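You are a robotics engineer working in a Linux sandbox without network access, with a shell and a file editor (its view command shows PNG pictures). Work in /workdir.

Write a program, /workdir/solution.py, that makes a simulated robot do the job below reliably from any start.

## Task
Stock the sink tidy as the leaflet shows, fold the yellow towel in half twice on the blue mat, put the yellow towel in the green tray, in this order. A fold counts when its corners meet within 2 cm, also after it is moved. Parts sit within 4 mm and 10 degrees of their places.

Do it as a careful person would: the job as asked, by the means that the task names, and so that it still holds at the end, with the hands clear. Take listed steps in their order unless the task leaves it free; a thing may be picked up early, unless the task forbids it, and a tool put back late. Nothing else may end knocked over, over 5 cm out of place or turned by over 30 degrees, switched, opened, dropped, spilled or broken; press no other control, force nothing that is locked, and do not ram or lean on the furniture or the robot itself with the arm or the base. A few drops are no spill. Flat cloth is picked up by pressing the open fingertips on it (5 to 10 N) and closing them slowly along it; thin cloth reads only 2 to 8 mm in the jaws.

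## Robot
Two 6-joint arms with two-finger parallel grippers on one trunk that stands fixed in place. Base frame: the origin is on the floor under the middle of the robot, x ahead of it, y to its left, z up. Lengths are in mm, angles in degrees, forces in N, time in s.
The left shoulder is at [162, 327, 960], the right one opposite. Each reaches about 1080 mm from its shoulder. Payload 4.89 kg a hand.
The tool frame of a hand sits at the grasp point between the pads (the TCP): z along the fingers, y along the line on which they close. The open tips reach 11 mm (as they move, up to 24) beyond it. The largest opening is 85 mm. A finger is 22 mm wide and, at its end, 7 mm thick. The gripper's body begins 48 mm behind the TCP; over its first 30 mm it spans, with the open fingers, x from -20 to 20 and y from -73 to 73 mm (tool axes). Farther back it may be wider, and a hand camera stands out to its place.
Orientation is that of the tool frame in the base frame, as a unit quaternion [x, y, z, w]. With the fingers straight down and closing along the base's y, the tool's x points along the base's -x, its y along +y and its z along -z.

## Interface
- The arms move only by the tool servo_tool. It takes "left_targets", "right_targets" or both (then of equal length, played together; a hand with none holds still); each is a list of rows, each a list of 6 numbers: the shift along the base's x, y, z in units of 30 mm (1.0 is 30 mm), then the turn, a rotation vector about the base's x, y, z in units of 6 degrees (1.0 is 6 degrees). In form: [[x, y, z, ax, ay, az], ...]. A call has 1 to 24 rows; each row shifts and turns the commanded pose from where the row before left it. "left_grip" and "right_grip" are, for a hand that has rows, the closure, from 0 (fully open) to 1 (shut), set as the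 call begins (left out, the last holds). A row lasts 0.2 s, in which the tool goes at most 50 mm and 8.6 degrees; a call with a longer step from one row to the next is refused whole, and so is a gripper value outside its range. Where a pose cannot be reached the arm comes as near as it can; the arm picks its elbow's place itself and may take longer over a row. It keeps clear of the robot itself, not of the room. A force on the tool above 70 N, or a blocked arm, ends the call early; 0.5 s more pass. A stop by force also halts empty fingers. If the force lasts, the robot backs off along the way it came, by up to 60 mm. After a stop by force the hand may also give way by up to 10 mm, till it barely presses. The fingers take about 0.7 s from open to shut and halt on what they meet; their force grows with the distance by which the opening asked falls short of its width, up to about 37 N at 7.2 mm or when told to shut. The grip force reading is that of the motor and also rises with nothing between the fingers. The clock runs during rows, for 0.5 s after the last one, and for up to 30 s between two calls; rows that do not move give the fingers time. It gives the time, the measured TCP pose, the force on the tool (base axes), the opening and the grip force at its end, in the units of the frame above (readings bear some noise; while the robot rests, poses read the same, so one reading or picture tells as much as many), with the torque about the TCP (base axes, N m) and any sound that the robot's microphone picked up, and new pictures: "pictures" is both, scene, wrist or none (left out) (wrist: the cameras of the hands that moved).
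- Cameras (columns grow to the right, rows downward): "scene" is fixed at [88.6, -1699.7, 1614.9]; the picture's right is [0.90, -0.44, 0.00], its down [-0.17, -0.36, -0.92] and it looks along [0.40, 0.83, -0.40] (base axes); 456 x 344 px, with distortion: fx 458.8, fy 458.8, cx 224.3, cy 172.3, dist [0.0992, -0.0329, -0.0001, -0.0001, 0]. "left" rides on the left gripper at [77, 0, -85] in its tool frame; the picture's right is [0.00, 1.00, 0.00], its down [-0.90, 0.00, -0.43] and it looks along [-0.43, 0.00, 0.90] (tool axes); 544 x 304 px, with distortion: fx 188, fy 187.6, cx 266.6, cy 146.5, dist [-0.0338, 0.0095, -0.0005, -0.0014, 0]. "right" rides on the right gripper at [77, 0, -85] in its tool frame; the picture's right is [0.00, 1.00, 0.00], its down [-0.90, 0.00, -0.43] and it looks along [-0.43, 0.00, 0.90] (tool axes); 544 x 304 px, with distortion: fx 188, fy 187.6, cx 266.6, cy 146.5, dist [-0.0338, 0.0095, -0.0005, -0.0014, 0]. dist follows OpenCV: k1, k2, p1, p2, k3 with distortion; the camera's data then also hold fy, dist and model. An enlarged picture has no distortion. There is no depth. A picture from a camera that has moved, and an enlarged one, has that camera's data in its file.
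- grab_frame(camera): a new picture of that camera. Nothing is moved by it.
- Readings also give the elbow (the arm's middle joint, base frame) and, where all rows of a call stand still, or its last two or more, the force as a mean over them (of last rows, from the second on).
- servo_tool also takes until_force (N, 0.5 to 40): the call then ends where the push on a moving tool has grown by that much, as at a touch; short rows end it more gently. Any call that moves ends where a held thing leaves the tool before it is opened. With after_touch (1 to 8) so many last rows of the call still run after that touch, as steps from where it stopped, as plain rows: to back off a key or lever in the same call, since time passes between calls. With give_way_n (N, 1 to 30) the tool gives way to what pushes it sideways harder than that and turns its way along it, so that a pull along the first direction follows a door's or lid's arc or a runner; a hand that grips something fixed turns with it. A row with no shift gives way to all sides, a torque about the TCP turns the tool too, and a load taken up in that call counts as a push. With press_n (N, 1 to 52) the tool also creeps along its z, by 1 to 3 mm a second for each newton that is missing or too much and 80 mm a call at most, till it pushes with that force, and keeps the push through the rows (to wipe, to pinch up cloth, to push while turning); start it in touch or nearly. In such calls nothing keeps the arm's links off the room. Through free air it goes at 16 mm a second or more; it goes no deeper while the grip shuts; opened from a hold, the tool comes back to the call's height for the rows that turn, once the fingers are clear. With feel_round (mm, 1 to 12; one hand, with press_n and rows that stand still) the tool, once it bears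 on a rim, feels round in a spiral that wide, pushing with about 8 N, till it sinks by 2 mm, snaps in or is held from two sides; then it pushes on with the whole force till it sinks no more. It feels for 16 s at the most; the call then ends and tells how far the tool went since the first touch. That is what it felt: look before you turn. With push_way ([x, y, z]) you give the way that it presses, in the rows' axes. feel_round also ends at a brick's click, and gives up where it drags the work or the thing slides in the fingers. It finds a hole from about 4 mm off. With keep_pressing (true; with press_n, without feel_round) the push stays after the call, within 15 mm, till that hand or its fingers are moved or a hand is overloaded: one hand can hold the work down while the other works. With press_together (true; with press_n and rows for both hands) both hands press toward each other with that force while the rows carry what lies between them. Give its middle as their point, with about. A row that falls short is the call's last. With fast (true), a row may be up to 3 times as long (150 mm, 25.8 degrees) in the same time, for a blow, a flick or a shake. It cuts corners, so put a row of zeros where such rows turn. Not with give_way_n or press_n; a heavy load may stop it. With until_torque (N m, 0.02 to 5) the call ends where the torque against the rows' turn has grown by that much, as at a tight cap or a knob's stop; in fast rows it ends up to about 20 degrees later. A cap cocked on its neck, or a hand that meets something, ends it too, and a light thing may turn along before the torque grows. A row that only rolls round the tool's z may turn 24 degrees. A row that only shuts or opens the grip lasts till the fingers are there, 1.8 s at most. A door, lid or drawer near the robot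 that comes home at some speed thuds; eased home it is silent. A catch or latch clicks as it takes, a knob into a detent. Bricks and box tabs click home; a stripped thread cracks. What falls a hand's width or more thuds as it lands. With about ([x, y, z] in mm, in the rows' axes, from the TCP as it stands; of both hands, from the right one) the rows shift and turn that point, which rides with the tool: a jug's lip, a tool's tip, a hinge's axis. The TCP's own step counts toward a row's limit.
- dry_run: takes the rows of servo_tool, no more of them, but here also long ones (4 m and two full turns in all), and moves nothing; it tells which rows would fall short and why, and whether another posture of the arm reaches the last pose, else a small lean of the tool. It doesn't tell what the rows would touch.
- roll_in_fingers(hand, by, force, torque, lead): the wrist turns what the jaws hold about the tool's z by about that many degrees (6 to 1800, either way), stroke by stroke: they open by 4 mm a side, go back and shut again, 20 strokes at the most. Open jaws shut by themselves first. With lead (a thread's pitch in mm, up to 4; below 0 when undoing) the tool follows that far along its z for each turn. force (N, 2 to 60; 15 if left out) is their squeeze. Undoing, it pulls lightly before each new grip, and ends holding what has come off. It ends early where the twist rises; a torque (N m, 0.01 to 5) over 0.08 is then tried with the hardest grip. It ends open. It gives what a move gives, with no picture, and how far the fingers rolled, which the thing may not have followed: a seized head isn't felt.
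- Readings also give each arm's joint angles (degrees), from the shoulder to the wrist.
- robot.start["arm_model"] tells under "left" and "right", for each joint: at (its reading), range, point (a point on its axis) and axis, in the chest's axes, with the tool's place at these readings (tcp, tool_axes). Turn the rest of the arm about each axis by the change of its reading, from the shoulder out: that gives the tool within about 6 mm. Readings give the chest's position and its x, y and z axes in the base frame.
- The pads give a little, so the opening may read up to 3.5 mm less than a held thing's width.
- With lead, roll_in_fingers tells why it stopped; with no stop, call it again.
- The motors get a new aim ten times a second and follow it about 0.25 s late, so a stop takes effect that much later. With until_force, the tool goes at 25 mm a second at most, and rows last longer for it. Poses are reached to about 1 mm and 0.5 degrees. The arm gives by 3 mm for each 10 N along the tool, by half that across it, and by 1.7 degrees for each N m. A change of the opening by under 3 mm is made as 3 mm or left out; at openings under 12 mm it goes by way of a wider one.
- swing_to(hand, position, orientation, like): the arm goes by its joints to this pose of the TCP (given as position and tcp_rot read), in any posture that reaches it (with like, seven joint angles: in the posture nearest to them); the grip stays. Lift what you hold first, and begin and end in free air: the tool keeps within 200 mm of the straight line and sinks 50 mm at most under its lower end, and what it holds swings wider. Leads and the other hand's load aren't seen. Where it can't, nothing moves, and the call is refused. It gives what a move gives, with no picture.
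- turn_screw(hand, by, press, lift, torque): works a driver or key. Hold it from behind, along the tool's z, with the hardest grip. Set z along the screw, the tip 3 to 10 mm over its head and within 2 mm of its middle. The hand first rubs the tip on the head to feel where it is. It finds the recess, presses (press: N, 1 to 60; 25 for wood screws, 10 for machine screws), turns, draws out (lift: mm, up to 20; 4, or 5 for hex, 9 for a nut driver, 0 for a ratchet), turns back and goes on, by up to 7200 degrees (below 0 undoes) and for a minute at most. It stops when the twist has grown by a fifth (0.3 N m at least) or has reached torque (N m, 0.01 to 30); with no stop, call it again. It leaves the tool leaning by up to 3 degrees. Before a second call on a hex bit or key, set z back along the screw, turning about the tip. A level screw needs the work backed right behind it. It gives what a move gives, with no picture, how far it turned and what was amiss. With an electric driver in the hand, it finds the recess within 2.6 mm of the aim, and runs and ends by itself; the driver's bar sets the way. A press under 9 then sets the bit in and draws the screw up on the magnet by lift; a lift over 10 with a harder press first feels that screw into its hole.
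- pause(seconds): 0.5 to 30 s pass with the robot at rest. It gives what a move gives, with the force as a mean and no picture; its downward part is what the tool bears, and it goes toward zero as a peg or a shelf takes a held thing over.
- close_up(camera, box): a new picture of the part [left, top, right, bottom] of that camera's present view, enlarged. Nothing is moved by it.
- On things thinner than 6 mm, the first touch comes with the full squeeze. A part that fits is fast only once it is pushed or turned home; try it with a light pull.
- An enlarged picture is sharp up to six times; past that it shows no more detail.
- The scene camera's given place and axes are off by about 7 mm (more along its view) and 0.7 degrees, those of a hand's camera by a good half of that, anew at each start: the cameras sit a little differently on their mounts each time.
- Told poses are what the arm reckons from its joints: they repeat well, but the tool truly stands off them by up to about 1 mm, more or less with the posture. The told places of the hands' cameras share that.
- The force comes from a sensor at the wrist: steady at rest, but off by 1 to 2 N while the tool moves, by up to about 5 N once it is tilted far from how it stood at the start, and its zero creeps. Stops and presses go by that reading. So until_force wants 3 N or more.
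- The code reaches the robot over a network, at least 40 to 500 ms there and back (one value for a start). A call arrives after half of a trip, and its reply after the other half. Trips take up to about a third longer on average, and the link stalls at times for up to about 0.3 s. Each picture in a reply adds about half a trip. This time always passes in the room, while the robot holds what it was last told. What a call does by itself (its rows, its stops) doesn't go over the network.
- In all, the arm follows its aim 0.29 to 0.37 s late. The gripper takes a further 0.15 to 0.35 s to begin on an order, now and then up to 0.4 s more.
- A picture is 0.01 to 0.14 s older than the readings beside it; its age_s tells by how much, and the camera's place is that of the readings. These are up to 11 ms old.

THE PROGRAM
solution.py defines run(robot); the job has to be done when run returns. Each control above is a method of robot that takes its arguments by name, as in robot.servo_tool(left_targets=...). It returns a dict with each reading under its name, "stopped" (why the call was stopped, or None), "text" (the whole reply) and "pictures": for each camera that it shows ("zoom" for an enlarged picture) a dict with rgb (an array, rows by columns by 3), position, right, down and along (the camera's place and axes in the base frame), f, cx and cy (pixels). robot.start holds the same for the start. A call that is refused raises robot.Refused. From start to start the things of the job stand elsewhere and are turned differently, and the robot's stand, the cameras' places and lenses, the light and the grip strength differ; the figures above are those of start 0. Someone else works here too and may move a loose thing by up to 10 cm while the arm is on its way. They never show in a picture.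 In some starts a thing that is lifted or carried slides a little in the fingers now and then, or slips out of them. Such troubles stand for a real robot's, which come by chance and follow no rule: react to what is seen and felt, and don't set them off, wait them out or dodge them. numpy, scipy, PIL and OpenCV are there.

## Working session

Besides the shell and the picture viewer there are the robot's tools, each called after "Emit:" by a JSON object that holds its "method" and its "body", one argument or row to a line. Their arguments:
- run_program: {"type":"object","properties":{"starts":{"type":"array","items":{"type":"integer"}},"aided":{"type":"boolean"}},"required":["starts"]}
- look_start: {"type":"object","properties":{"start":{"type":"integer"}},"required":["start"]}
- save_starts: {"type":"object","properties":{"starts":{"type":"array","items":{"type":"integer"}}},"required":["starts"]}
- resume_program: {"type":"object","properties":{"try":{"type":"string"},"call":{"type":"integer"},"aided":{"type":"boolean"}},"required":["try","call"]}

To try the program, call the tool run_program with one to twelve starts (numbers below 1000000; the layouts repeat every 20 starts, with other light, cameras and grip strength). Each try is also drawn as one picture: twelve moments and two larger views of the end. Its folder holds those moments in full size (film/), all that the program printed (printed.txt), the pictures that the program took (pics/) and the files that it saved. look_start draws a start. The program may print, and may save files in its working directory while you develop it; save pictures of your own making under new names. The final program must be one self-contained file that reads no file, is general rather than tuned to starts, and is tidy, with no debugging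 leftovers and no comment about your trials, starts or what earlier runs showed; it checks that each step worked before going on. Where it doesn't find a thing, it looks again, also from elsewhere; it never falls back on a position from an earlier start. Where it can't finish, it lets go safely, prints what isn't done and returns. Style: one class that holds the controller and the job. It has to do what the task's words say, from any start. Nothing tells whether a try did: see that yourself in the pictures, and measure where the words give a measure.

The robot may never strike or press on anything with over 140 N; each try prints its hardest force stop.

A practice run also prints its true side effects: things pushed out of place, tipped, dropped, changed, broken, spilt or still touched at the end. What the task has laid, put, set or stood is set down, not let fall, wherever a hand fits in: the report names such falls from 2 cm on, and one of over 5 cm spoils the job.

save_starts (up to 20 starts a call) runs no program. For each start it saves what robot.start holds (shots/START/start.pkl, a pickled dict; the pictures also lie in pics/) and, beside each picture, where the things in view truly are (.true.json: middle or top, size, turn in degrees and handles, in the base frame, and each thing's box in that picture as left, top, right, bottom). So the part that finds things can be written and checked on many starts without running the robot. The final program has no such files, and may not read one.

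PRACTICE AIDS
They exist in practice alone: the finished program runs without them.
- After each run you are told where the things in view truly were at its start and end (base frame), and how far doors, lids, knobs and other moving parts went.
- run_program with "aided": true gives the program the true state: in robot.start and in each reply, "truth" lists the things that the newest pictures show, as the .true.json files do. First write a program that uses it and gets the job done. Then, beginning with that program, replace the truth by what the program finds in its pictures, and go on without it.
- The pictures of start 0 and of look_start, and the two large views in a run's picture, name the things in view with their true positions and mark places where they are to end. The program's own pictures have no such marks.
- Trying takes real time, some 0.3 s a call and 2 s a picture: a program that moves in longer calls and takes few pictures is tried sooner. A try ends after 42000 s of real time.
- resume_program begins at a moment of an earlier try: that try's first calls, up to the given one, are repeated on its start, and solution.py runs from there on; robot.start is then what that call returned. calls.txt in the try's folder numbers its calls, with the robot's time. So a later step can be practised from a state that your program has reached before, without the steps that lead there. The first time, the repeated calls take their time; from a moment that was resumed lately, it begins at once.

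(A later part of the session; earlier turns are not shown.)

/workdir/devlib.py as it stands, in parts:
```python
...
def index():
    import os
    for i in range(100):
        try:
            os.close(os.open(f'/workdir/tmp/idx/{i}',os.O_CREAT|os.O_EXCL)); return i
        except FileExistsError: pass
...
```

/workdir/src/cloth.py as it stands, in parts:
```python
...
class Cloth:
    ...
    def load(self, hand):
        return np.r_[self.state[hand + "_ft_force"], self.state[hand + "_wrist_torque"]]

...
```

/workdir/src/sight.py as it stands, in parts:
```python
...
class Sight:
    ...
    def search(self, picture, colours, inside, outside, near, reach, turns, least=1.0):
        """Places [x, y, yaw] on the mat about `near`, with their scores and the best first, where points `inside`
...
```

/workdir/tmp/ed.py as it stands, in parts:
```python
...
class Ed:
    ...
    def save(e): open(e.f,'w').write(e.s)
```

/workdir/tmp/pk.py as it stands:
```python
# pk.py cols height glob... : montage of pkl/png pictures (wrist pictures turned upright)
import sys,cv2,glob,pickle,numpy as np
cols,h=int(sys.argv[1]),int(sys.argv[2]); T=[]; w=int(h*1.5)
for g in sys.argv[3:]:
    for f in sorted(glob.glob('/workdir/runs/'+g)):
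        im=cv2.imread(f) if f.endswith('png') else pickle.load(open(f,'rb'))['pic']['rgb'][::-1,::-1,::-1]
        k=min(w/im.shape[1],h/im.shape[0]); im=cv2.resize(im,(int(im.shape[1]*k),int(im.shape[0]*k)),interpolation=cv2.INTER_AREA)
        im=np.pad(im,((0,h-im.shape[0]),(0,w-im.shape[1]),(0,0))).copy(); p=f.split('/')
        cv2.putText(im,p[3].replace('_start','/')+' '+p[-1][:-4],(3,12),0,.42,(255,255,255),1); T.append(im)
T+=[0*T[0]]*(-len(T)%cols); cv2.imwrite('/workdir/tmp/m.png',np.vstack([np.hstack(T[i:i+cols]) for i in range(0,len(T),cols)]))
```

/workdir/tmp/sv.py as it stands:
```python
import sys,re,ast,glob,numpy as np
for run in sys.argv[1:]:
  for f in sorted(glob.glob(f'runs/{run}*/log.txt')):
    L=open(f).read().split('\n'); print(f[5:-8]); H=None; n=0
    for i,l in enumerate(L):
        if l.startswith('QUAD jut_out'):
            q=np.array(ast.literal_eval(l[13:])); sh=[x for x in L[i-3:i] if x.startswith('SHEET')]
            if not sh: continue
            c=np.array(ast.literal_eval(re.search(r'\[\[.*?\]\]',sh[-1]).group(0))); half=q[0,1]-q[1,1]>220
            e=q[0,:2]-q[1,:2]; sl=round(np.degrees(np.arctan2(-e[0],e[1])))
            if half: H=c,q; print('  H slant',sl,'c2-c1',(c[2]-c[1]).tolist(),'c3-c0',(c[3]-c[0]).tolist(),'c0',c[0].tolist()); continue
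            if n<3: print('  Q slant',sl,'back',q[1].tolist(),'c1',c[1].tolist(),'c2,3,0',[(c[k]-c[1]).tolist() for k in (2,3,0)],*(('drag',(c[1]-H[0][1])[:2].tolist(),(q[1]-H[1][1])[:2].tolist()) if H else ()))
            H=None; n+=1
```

View /workdir/tmp/m.png

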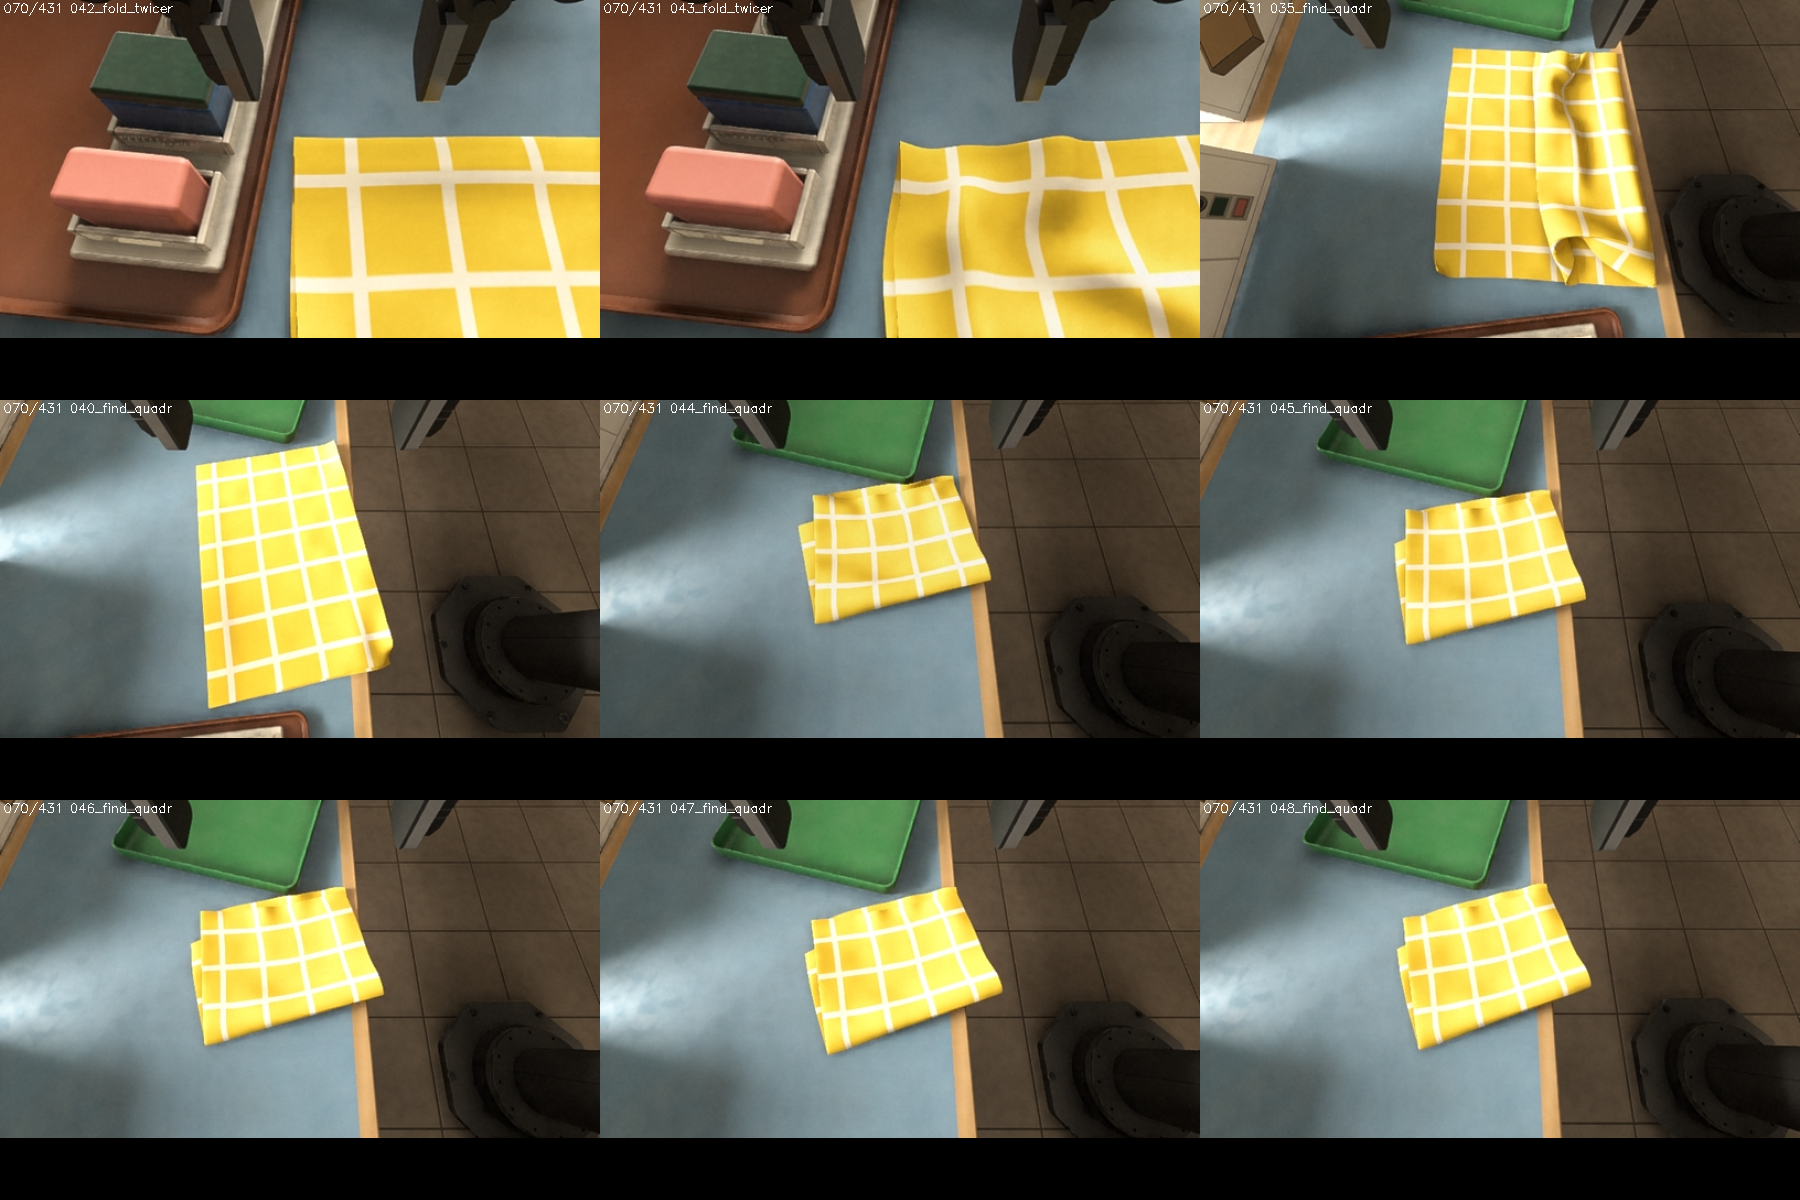

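```bash
cd /workdir; cat tmp/exp_rel.py; cat tmp/var.json; echo; for r in 068 069; do cat runs/${r}_start416/printed.txt | cut -c1-200; ls runs/${r}_start416 | tr '\n' ' '; done
```

```text
import sys; sys.path.insert(0,'/workdir')
from dev7 import *
import json
class Job(Res,Motion,Sight,Tidy,Cloth): pass
def run(robot):
    V=json.load(open('/workdir/tmp/var.json')); j=Job()
    fs=sorted(glob.glob(f'/workdir/runs/{V["run"]}/[0-9]*.pkl')); j.restore(robot,V['run'],[i for i,f in enumerate(fs) if int(f.split('/')[-1][:3])<=V['pic']][-1])
    way=j.heading(V['way']); now={h:j.where(h) for h in HANDS}; base={h:j.pose(q[:2],TABLE,q[3]) for h,q in now.items()}
    at=j.where(V.get('at','left'))[:3]+[*way*20,0]
    j.zoom('start',at,V.get('half',90))
    for st in V['steps']:
        if st[0]=='jaws': j.jaws(HANDS,st[1]); gap=st[1]
        elif st[0]=='zoom': j.zoom('z',at,V.get('half',90))
        elif st[0]=='wait': j.wait(st[1])
        else: j.follow([{h:(q+[*way*a,u,0,0,0],None) for h,q in base.items()} for a,u in st[1]],step=st[0],gap=gap)
    j.zoom('end',at,V.get('half',90))
{"run":"067_start416","pic":43,"way":-80,"steps":[["jaws",28],[15,[[2,22]]],["zoom"],[15,[[22,22]]],["zoom"],[15,[[38,20]]],["zoom"],[15,[[48,50],[48,90]]]]}

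start [[5, -111, 38], [12, -151, 0], [11, -154, 2], [6, -118, 22]] 316.3 3
z [[4, -121, 35], [8, -142, 0], [7, -145, 2], [5, -122, 27]] 318.3 5
z [[10, -134, 30], [13, -150, 0], [12, -153, 2], [11, -136, 22]] 319.5 7
z [[16, -148, 29], [18, -161, 0], [17, -164, 2], [16, -149, 21]] 321.6 9
z [[21, -165, 28], [24, -177, 0], [24, -180, 2], [22, -166, 20]] 323.9 11
end [[27, -181, 18], [24, -177, 0], [24, -180, 2], [26, -178, 15]] 326.1 13
001_start.png 002_z.png 003_z.png 004_z.png 005_z.png 006_end.png calls.txt film film.png log.txt pics printed.txt solution.py start [[5, -111, 38], [12, -151, 0], [11, -154, 2], [6, -118, 22]] 316.3 3
z [[13, -126, 40], [8, -143, 2], [7, -146, 4], [11, -126, 31]] 319.4 6
z [[10, -149, 18], [8, -143, 0], [7, -146, 2], [11, -145, 15]] 320.7 8
z [[9, -151, 9], [8, -143, 0], [7, -147, 2], [10, -150, 7]] 322.2 10
end [[10, -150, 12], [8, -143, 0], [7, -146, 2], [11, -148, 9]] 324.4 12
001_start.png 002_z.png 003_z.png 004_z.png 005_end.png calls.txt film film.png log.txt pics printed.txt solution.py 
```

```bash
cd /workdir; python3 tmp/sv.py 067 | cut -c1-220; python3 tmp/sv.py 070 | cut -c1-220; python3 tmp/pk.py 3 400 '070_start428/04[23]*find_quad*' '070_start435/04[2-9]*find_quad*' '070_start420/04[2-9]*find_quad*'; ls runs/070_start428/*.pkl | tail -12 | xargs -n1 basename | tr '\n' ' '
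```

```text
067_start385
  H slant 10 c2-c1 [4, 1, 16] c3-c0 [7, -15, 4] c0 [-45, 142, -3]
  Q slant 16 back [214, -115, 9] c1 [17, -169, 0] c2,3,0 [[-2, -2, 2], [8, 5, 17], [4, 0, 22]] drag [10, -21] [8, -1]
  Q slant 14 back [166, -113, 7] c1 [-29, -159, -4] c2,3,0 [[-2, -2, 1], [3, 0, 15], [-2, -2, 18]]
  Q slant 12 back [160, -116, 8] c1 [-31, -156, -12] c2,3,0 [[-2, -2, 0], [-3, -1, 16], [-8, -3, 17]]
067_start386
  H slant 12 c2-c1 [-1, -3, 6] c3-c0 [-1, -12, 4] c0 [-45, 149, -13]
  Q slant 12 back [208, -113, 4] c1 [11, -150, 1] c2,3,0 [[-2, -4, 2], [2, 0, 9], [0, 0, 11]] drag [0, -10] [2, -11]
  Q slant 6 back [162, -120, 5] c1 [-34, -135, -7] c2,3,0 [[-3, -4, 1], [-2, -2, 7], [-4, 0, 7]]
067_start389
  H slant 10 c2-c1 [-2, -2, 2] c3-c0 [-1, -10, 5] c0 [-45, 146, -8]
  Q slant 9 back [212, -104, 2] c1 [10, -143, 1] c2,3,0 [[-2, -1, 2], [-4, 4, 9], [-5, 6, 10]] drag [3, 2] [4, 1]
  Q slant -3 back [165, -129, 7] c1 [-33, -128, 0] c2,3,0 [[-2, -2, 2], [-3, 4, 10], [-4, 6, 11]]
067_start395
  H slant 11 c2-c1 [0, -3, 2] c3-c0 [1, -12, 3] c0 [-45, 146, -7]
  Q slant 15 back [218, -117, 11] c1 [22, -159, 0] c2,3,0 [[-2, -3, 1], [6, -10, 17], [-7, -3, 12]] drag [14, -13] [7, -5]
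  Q slant 12 back [173, -114, 11] c1 [-21, -150, 0] c2,3,0 [[-2, -3, 1], [6, -10, 17], [-7, -3, 12]]
  Q slant 13 back [173, -114, 10] c1 [-21, -150, 0] c2,3,0 [[-2, -3, 1], [6, -10, 17], [-7, -3, 12]]
067_start402
  H slant 8 c2-c1 [53, 4, -6] c3-c0 [53, -7, 27] c0 [-49, 147, -6]
  H slant 8 c2-c1 [53, 4, -6] c3-c0 [55, -3, 30] c0 [-47, 145, -10]
  H slant 8 c2-c1 [53, 4, -6] c3-c0 [54, -2, 32] c0 [-46, 144, -12]
  Q slant 9 back [198, -125, 5] c1 [-4, -145, 2] c2,3,0 [[59, 6, 1], [77, 69, 0], [2, -6, 4]] drag [2, -3] [6, -9]
  Q slant 0 back [164, -137, 5] c1 [-37, -128, -2] c2,3,0 [[59, -2, 5], [85, 57, 4], [0, -5, 2]]
  Q slant 0 back [164, -136, 4] c1 [-36, -126, -3] c2,3,0 [[60, -4, 7], [84, 55, 5], [-1, -2, 1]]
067_start404
067_start410
  H slant 11 c2-c1 [2, -4, 11] c3-c0 [2, -17, 2] c0 [-46, 147, -5]
  Q slant 11 back [212, -121, 6] c1 [11, -148, 0] c2,3,0 [[-2, -5, 2], [4, -9, 7], [0, -9, 8]] drag [4, -4] [4, -12]
  Q slant -2 back [160, -142, 6] c1 [-38, -127, -5] c2,3,0 [[-3, -4, 1], [0, -9, 10], [-4, -8, 10]]
067_start412
  H slant 12 c2-c1 [4, -2, 12] c3-c0 [1, -12, 2] c0 [-48, 149, -9]
  Q slant 12 back [213, -105, 5] c1 [13, -146, 0] c2,3,0 [[-1, -2, 2], [8, -5, 9], [6, -5, 11]] drag [5, -4] [3, -1]
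  Q slant 2 back [170, -130, 7] c1 [-34, -132, 0] c2,3,0 [[-2, -2, 1], [7, -6, 9], [5, -6, 11]]
  Q slant 1 back [165, -131, 6] c1 [-37, -130, -4] c2,3,0 [[-2, -3, 1], [5, -7, 11], [3, -7, 13]]
067_start414
  H slant 10 c2-c1 [-5, -3, 6] c3-c0 [-1, -14, 0] c0 [-46, 151, -9]
  Q slant 10 back [205, -119, 3] c1 [8, -146, 0] c2,3,0 [[-4, -4, 2], [-3, -4, 8], [-3, -6, 10]] drag [5, -5] [5, -8]
  Q slant -1 back [161, -138, 4] c1 [-34, -129, -3] c2,3,0 [[-5, -3, 0], [-5, -3, 8], [-5, -5, 10]]
067_start416
  H slant 11 c2-c1 [16, 3, 17] c3-c0 [2, -17, 2] c0 [-44, 146, -6]
  Q slant 21 back [217, -109, 9] c1 [24, -176, 0] c2,3,0 [[0, -3, 2], [4, -3, 12], [3, -5, 15]] drag [16, -31] [8, 2]
  Q slant 20 back [170, -106, 9] c1 [-20, -171, 0] c2,3,0 [[-1, -3, 1], [2, -4, 10], [0, -6, 13]]
  Q slant 19 back [165, -110, 8] c1 [-26, -169, -3] c2,3,0 [[-1, -3, 1], [0, -4, 11], [-2, -6, 13]]
067_start417
  H slant 9 c2-c1 [-2, 1, 4] c3-c0 [10, -14, 25] c0 [-39, 173, -1]
  Q slant 19 back [219, -84, 2] c1 [23, -151, 0] c2,3,0 [[-2, 2, 1], [4, 1, 12], [-1, 7, 10]] drag [16, -32] [9, 7]
  Q slant 8 back [173, -110, 4] c1 [-29, -136, -3] c2,3,0 [[-1, 1, 1], [1, 1, 14], [-1, 7, 10]]
  Q slant 7 back [171, -113, 3] c1 [-30, -136, -5] c2,3,0 [[-2, 2, 0], [-1, 1, 14], [-2, 7, 11]]
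067_start418
  H slant 9 c2-c1 [-2, -3, 11] c3-c0 [0, -13, 4] c0 [-43, 150, -8]
  Q slant 10 back [204, -118, 4] c1 [7, -148, 0] c2,3,0 [[-3, -4, 2], [1, -3, 8], [-1, -2, 10]] drag [4, -6] [1, -8]
  Q slant 1 back [167, -135, 2] c1 [-31, -133, 0] c2,3,0 [[-4, -3, 1], [0, -3, 8], [-2, -2, 9]]
070_start420
  H slant 11 c2-c1 [3, -2, 9] c3-c0 [-1, -16, 2] c0 [-46, 151, -5]
  Q slant 11 back [215, -115, 12] c1 [13, -141, 0] c2,3,0 [[-1, -4, 1], [9, -5, 16], [8, -8, 19]] drag [4, -1] [4, -9]
  Q slant -2 back [163, -139, 8] c1 [-37, -118, -7] c2,3,0 [[-1, -3, 1], [5, -8, 18], [3, -10, 20]]
070_start421
070_start423
  H slant 11 c2-c1 [1, -3, 3] c3-c0 [2, -12, 5] c0 [-43, 147, -6]
  Q slant 11 back [217, -120, 4] c1 [9, -146, 0] c2,3,0 [[1, -3, 2], [6, -8, 8], [7, -9, 10]] drag [-1, -3] [4, -11]
  Q slant -1 back [170, -142, 3] c1 [-36, -125, -1] c2,3,0 [[0, -3, 1], [3, -9, 9], [4, -10, 10]]
  Q slant -2 back [163, -144, 3] c1 [-42, -122, -6] c2,3,0 [[0, -4, 2], [2, -9, 11], [2, -10, 13]]
070_start425
  H slant 10 c2-c1 [4, -2, 13] c3-c0 [0, -13, 1] c0 [-45, 148, -5]
  Q slant 12 back [209, -109, 8] c1 [7, -152, 0] c2,3,0 [[-3, -4, 2], [8, -7, 10], [6, -3, 10]] drag [1, -11] [1, -1]
  Q slant 5 back [163, -122, 7] c1 [-38, -137, -8] c2,3,0 [[-3, -3, 0], [2, -7, 13], [1, -3, 13]]
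070_start427
070_start428
  H slant 12 c2-c1 [3, -2, 10] c3-c0 [2, -10, 3] c0 [-47, 144, -9]
  Q slant 19 back [218, -107, 4] c1 [24, -168, 0] c2,3,0 [[1, -6, 2], [3, 4, 14], [-2, 6, 22]] drag [15, -24] [6, 0]
  Q slant 6 back [168, -133, 8] c1 [-32, -152, -8] c2,3,0 [[0, -6, 2], [1, 2, 17], [-5, 5, 13]]
  Q slant 6 back [167, -133, 5] c1 [-34, -149, -2] c2,3,0 [[3, -2, 1], [5, 9, 4], [-1, 5, 18]]
070_start431
  H slant 11 c2-c1 [-1, -1, 9] c3-c0 [1, -11, 2] c0 [-47, 147, -13]
  Q slant 10 back [212, -127, 23] c1 [23, -146, 0] c2,3,0 [[-1, -1, 5], [-12, -9, 12], [-10, -5, 10]] drag [15, -2] [5, -18]
  Q slant 9 back [196, -123, 17] c1 [12, -143, 0] c2,3,0 [[-1, -2, 4], [-13, -9, 10], [-11, -5, 9]]
  Q slant 11 back [197, -117, 15] c1 [12, -143, 0] c2,3,0 [[-1, -2, 3], [-12, -10, 9], [-11, -6, 8]]
070_start433
  H slant 11 c2-c1 [-1, -5, 2] c3-c0 [0, -15, 2] c0 [-48, 148, -11]
  Q slant 13 back [212, -120, 5] c1 [12, -151, 0] c2,3,0 [[-1, -5, 2], [-3, -5, 8], [-5, -6, 10]] drag [6, -8] [5, -11]
  Q slant 8 back [167, -119, 2] c1 [-29, -140, -1] c2,3,0 [[-1, -4, 2], [-4, -5, 6], [-6, -5, 8]]
070_start435
  H slant 11 c2-c1 [-5, -1, 6] c3-c0 [1, -12, 1] c0 [-43, 151, -7]
  Q slant 15 back [216, -102, 5] c1 [21, -152, 0] c2,3,0 [[-4, -1, 2], [0, 7, 18], [-2, 8, 17]] drag [7, -13] [6, 0]
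  Q slant 9 back [170, -109, 2] c1 [-24, -139, 0] c2,3,0 [[-6, -2, 2], [-1, 6, 17], [-3, 8, 17]]
  Q slant 8 back [161, -112, 2] c1 [-33, -137, -7] c2,3,0 [[-4, -1, -1], [-6, 5, 14], [-7, 7, 12]]
070_start436
  H slant 10 c2-c1 [-5, -3, 4] c3-c0 [1, -15, 1] c0 [-45, 147, -4]
  Q slant 13 back [212, -118, 4] c1 [16, -158, 0] c2,3,0 [[-5, -3, 2], [-3, -5, 9], [-7, 0, 9]] drag [9, -14] [7, -7]
  Q slant 3 back [162, -132, 5] c1 [-34, -141, -3] c2,3,0 [[-5, -2, 1], [-6, -5, 8], [-8, 1, 7]]
070_start437
  H slant 12 c2-c1 [0, 0, 10] c3-c0 [-2, -9, 7] c0 [-45, 146, -24]
  Q slant 13 back [213, -110, 8] c1 [14, -150, 1] c2,3,0 [[-2, -1, 2], [-6, 0, 9], [-7, 3, 10]] drag [6, -7] [6, -12]
  Q slant -2 back [163, -135, 3] c1 [-30, -133, 0] c2,3,0 [[-3, -1, 2], [-6, 1, 10], [-7, 5, 11]]
070_start439
039_sight_taill.pkl 040_find_quadr.pkl 042_fold_twicer.pkl 043_find_quadr.pkl 044_find_quadr.pkl 045_find_trayr.pkl 047_find_quadr.pkl 048_find_quadr.pkl 049_find_trayr.pkl 051_find_quadr.pkl 052_find_quadr.pkl 053_find_trayr.pkl 
```

View /workdir/tmp/m.png

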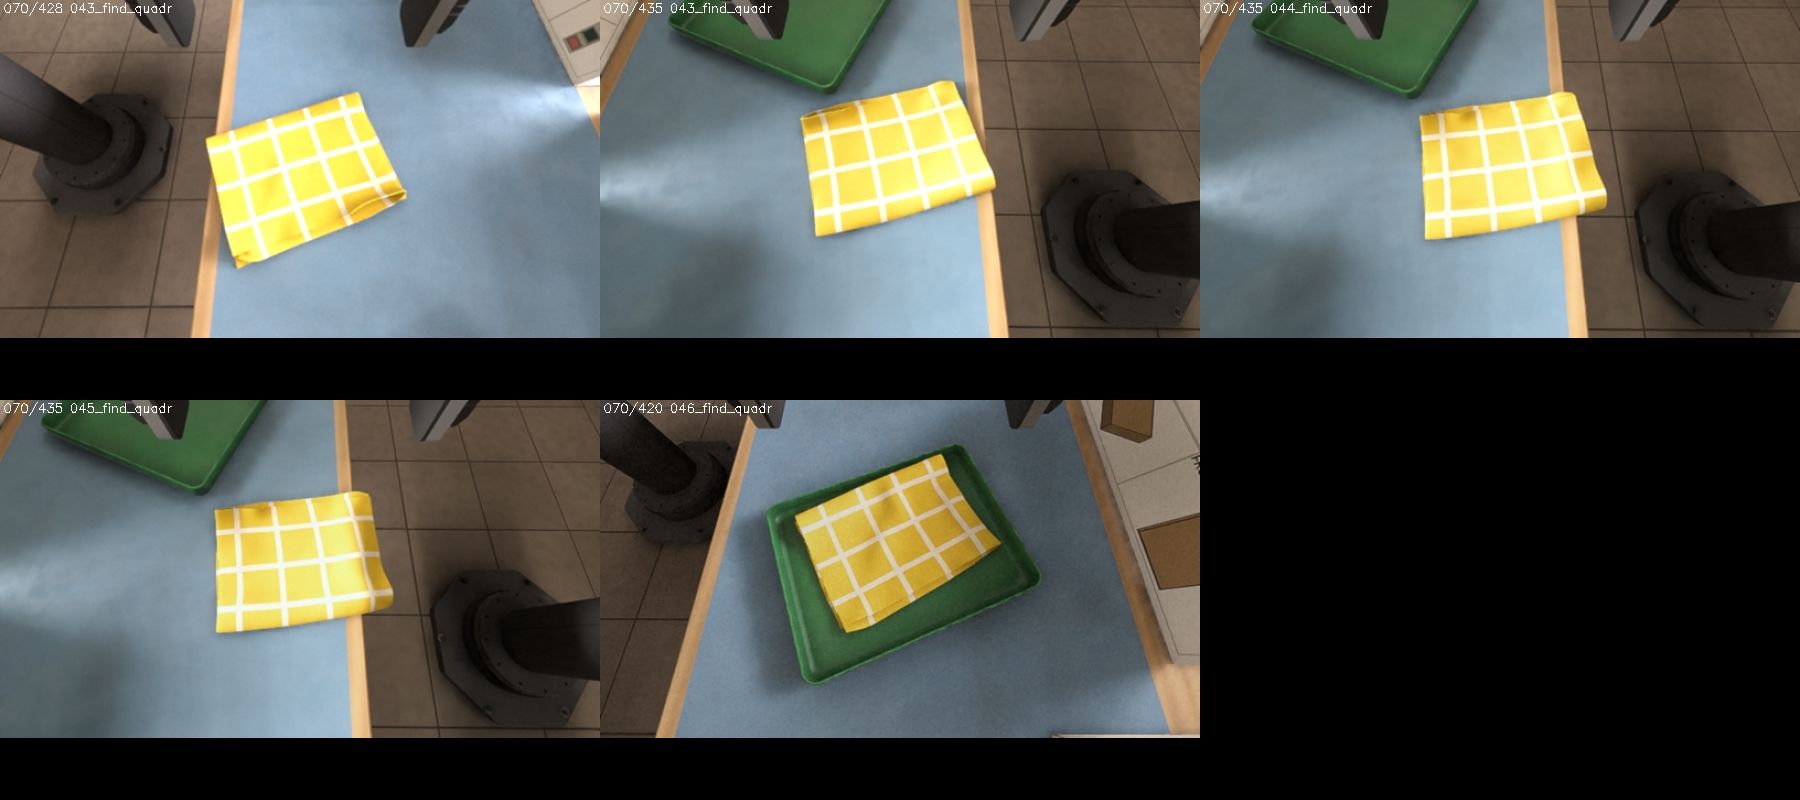

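```bash
cd /workdir; cp tmp/m.png tmp/m0.png; python3 - <<'E'
import cv2,numpy as np,glob
R=[]
for r in ('068','069'):
    T=[cv2.resize(cv2.imread(f),(320,240)) for f in sorted(glob.glob(f'/workdir/runs/{r}_start416/00*.png'))]
    T+=[0*T[0]]*(6-len(T)); R.append(np.hstack(T))
cv2.imwrite('/workdir/tmp/m1.png',np.vstack(R))
E
```

```text
(no output)
```

View /workdir/tmp/m1.png

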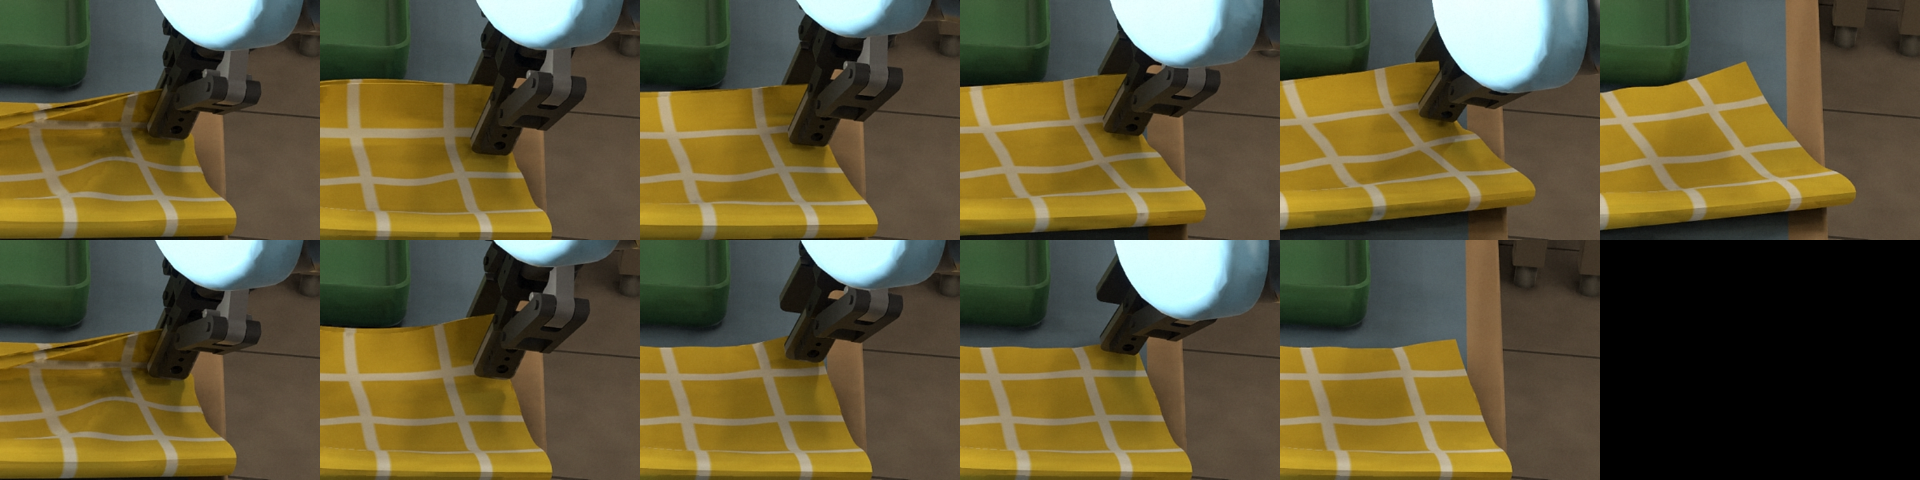

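```bash
cd /workdir; cat > tmp/f2.py <<'E'
# fold-2 error budget in the half's own frame (a back, b left)
import sys,re,ast,glob,numpy as np
R=[]
for run in sys.argv[1:]:
  for d in sorted(glob.glob(f'/workdir/runs/{run}*')):
    L=open(d+'/log.txt').read().split('\n')
    k=[i for i,l in enumerate(L) if l.startswith('PINCH (2, 50)')]
    if not k: continue
    k=k[-1]; P=lambda l: np.array(ast.literal_eval(re.search(r'(\[\[.*?\]\])',l)[1]))*1.
    sh=[l for l in L[:k] if l.startswith('SHOT')][-1]; H=P([l for l in L[:k] if l.startswith('SHEET')][-1]); Q=P([l for l in L[:k] if l.startswith('QUAD')][-1])
    after=[l for l in L[k:] if l.startswith('SHEET')]
    if not after: continue
    F=P(after[0]); u=Q[0,:2]-Q[1,:2]; u/=np.linalg.norm(u); A=np.array([[u[1],-u[0]],u]); f=lambda v: A@v[:2]
    S=P(sh); hand=np.array(ast.literal_eval(re.findall(r'\[[-\d]+, [-\d]+, [-\d]+\]',sh)[-1]))*1.
    tool=ast.literal_eval(re.search(r"(\[\('.*?\)\])",sh)[1]) if "('" in sh else []
    T=P(after[-1]) if any(l.startswith('TRAY') for l in L) else None
    tq=[l for l in L if l.startswith('QUAD put')]; t=[np.nan]*4
    if tq:
        q=P(tq[0])[:,:2]; j=np.linalg.norm(q-T[1,:2],axis=1).argmin(); far=q[3-j]; e=sorted([far-q[x] for x in range(4) if x not in(j,3-j)],key=lambda v:-np.linalg.norm(v)); ax=np.array([v/np.linalg.norm(v) for v in e])
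        t=[*(ax@(T[0]-T[1])[:2]),np.linalg.norm(T[:,None]-T,axis=2).max(),np.linalg.norm((T[:,None]-T)[...,:2],axis=2).max()]
    row=[*f(Q[3]-H[1]),*f(H[2]-H[1]),f(S[0]-hand)[0],f(S[3]-hand)[0],*([x[2][2] for x in tool]+[0,0])[:2],*f(F[1]-H[1]),*f(F[0]-F[1]),F[0,2],*f(F[3]-F[1]),*t]
    if abs(row[2])<25: R.append(row)
    print(d[14:17],d[-3:],' '.join(f'{x:5.0f}' for x in row))
print('        ',' '.join(f'{x:>5}' for x in 'farA farB c2a c2b j0a j3a d0 d3 drgA drgB c0a c0b z c3a c3b trA trB sp3 sp2'.split()))
R=np.array(R); print('mean   ',' '.join(f'{x:5.1f}' for x in np.nanmean(R,0))); print('sd     ',' '.join(f'{x:5.1f}' for x in np.nanstd(R,0)))
np.save('/tmp/f2.npy',R)
E
python3 tmp/f2.py 066 067 070; python3 - <<'E'
import numpy as np
R=np.load('/tmp/f2.npy'); n='farA farB c2a c2b j0a j3a d0 d3 drgA drgB c0a c0b z c3a c3b trA trB sp3 sp2'.split()
for t in ('c0a','c0b','z','trA','trB','drgB'):
    y=R[:,n.index(t)]; ok=~np.isnan(y)
    print(t,[(m,round(np.corrcoef(R[ok,i],y[ok])[0,1],2)) for i,m in enumerate(n[:15]) if m!=t and abs(np.corrcoef(R[ok,i],y[ok])[0,1])>0.33])
E
```

```text
066 380    -2    -6     1    -4    -1    -3   -29   -25     3    -6     2    -6    11     1    -8    -2     7    12     7
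066 381    -7    -3    -6    -2    -2    -4   -24   -19     2    -4    -5    -3    10    -3    -6    -6    12    16    14
066 383    -1    -6    -3    -5    -5    -3   -22   -16     1    -4     6   -12    10     9   -13    11     4    16    14
066 386    -6    -5     0    -3    14    13   -28   -28    -0    -1     6    -2    14    17    -1     4     8    14    12
066 387    -6    -4    -3    -3    -2    -3   -23   -19     4    -7    -4    -2    10    -1    -4    -4     8    11    10
066 388     2    -6     6    -2    -0    -3   -28   -27     4    -1     2    -9    13     3    -9     2     4    16     6
066 389     2     2     3    -2    -3    -2   -24   -19     4    -5     0     0     9     5    -1   nan   nan   nan   nan
066 391   -11    -8     1     2     4     0   -19   -15    -0    -1    -2     2    20    -3     4   -13     6    17    14
066 393    -2     2    -2     3   -12   -11   -23   -24     4    -7    -7     3     9    -5    -0    -7    14    18    16
066 395    -3    -5    -3    -3    -0    -3   -30   -23     4    -7     2    -5    11     5    -7   nan   nan   nan   nan
066 398    -2    -4     0    -4    -2    -3   -26   -20     2    -5    -2    -3    11     1    -2    -4     8    13    12
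067 385     2    -1     4     0    -4    -2   -25    -8     6   -22     4    -1    22     9     4   -10     3    13    11
067 386    -8    -4    -2    -3    -3    -5   -25   -22    -2   -10     0     0    12     2    -0     7     7    12    11
067 389    -4     3    -2    -2    -9   -11   -16   -15     3     1    -4     7    11    -3     5     2    18    21    19
067 395    -2    -6    -1    -3    -7    -4   -29   -17    11   -15    -7    -2    12     4   -11   nan   nan   nan   nan
067 402     0    -6    53    -3    -0    51   -27     0     2    -3     1    -6     6    86    58   nan   nan   nan   nan
067 410    -4    -4     1    -4    -5    -3   -28   -23     3    -5    -2    -9     8     2   -10     4     3    14    10
067 412     1    -3     4    -3    -6    -5   -27   -23     4    -5     5    -6    11     7    -7     5     6    18    10
067 414    -9    -4    -5    -2     1    -5   -30   -22     4    -6    -4    -5    10    -4    -3    -9     1    12     9
067 416     0    -3    16    -0    -4    -6   -30   -13    10   -33     2    -5    15     3    -4   -20    17    27    26
067 417    -3     0    -2     1     5     0   -23   -20    11   -34     0     7    10     4     0   nan   nan   nan   nan
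067 418    -7    -1    -2    -3    -0    -2   -23   -17     3    -7    -1    -2    10     1    -3     3     7    11     9
070 420     2    -5     3    -3    -4    -3   -30   -19     4    -2     6    -9    19     8    -7     1    -4    12     9
070 423    -1    -5     0    -3     2    -3   -31   -25    -2    -3     5   -10    10     4    -9    10     4    13    11
070 425     0    -3     4    -3    -1    -6   -22   -18    -1   -11     5    -4    10     7    -8    -3     6    11     8
070 428    -1    -5     3    -3    -5    -4   -28   -16    10   -27    -1     6    22     4     3   nan   nan   nan   nan
070 431    -7    -5    -1    -1    -5    -6   -26   -24    14    -5   -11    -3    10   -14    -7   nan   nan   nan   nan
070 433    -6    -7    -2    -5    -7    -8   -28   -24     4    -9    -6    -5    10    -4    -4   -13    13    21    20
070 435    -8    -1    -5    -0     2    -5   -26   -17     4   -14    -0     8    17     1     7    -6    11    17    16
070 436    -7    -1    -5    -2    -2    -7   -23   -18     7   -15    -7     1     9    -4    -4   -10     4    13    10
070 437    -4     2     0     0   -13   -14   -20   -21     4    -8    -6     4    11    -6     1    -7    10    15    12
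          farA  farB   c2a   c2b   j0a   j3a    d0    d3  drgA  drgB   c0a   c0b     z   c3a   c3b   trA   trB   sp3   sp2
mean     -3.3  -3.2   0.0  -1.9  -2.5  -4.0 -25.5 -19.9   4.2  -9.2  -0.7  -2.2  12.2   1.7  -3.4  -2.7   7.3  15.1  12.3
sd        3.7   2.8   4.2   1.9   5.0   4.4   3.6   4.3   3.8   8.9   4.5   5.3   3.8   5.7   4.9   7.6   4.9   3.7   4.5
c0a [('farA', np.float64(0.52)), ('c2a', np.float64(0.43)), ('j0a', np.float64(0.43)), ('j3a', np.float64(0.48)), ('drgA', np.float64(-0.46)), ('c0b', np.float64(-0.43)), ('c3a', np.float64(0.85))]
c0b [('farB', np.float64(0.59)), ('c2b', np.float64(0.61)), ('d0', np.float64(0.54)), ('drgB', np.float64(-0.37)), ('c0a', np.float64(-0.43)), ('c3b', np.float64(0.85))]
z [('c2a', np.float64(0.36)), ('d3', np.float64(0.5)), ('c3b', np.float64(0.49))]
trA [('c2b', np.float64(-0.52)), ('d3', np.float64(-0.38)), ('drgA', np.float64(-0.61)), ('drgB', np.float64(0.6)), ('c0a', np.float64(0.5)), ('c0b', np.float64(-0.38)), ('c3a', np.float64(0.47)), ('c3b', np.float64(-0.42))]
trB [('farB', np.float64(0.45)), ('j3a', np.float64(-0.33)), ('d0', np.float64(0.35)), ('c0a', np.float64(-0.42)), ('c0b', np.float64(0.52)), ('c3a', np.float64(-0.36)), ('c3b', np.float64(0.42))]
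drgB [('c2a', np.float64(-0.34)), ('d3', np.float64(-0.47)), ('drgA', np.float64(-0.6)), ('c0b', np.float64(-0.37))]
```

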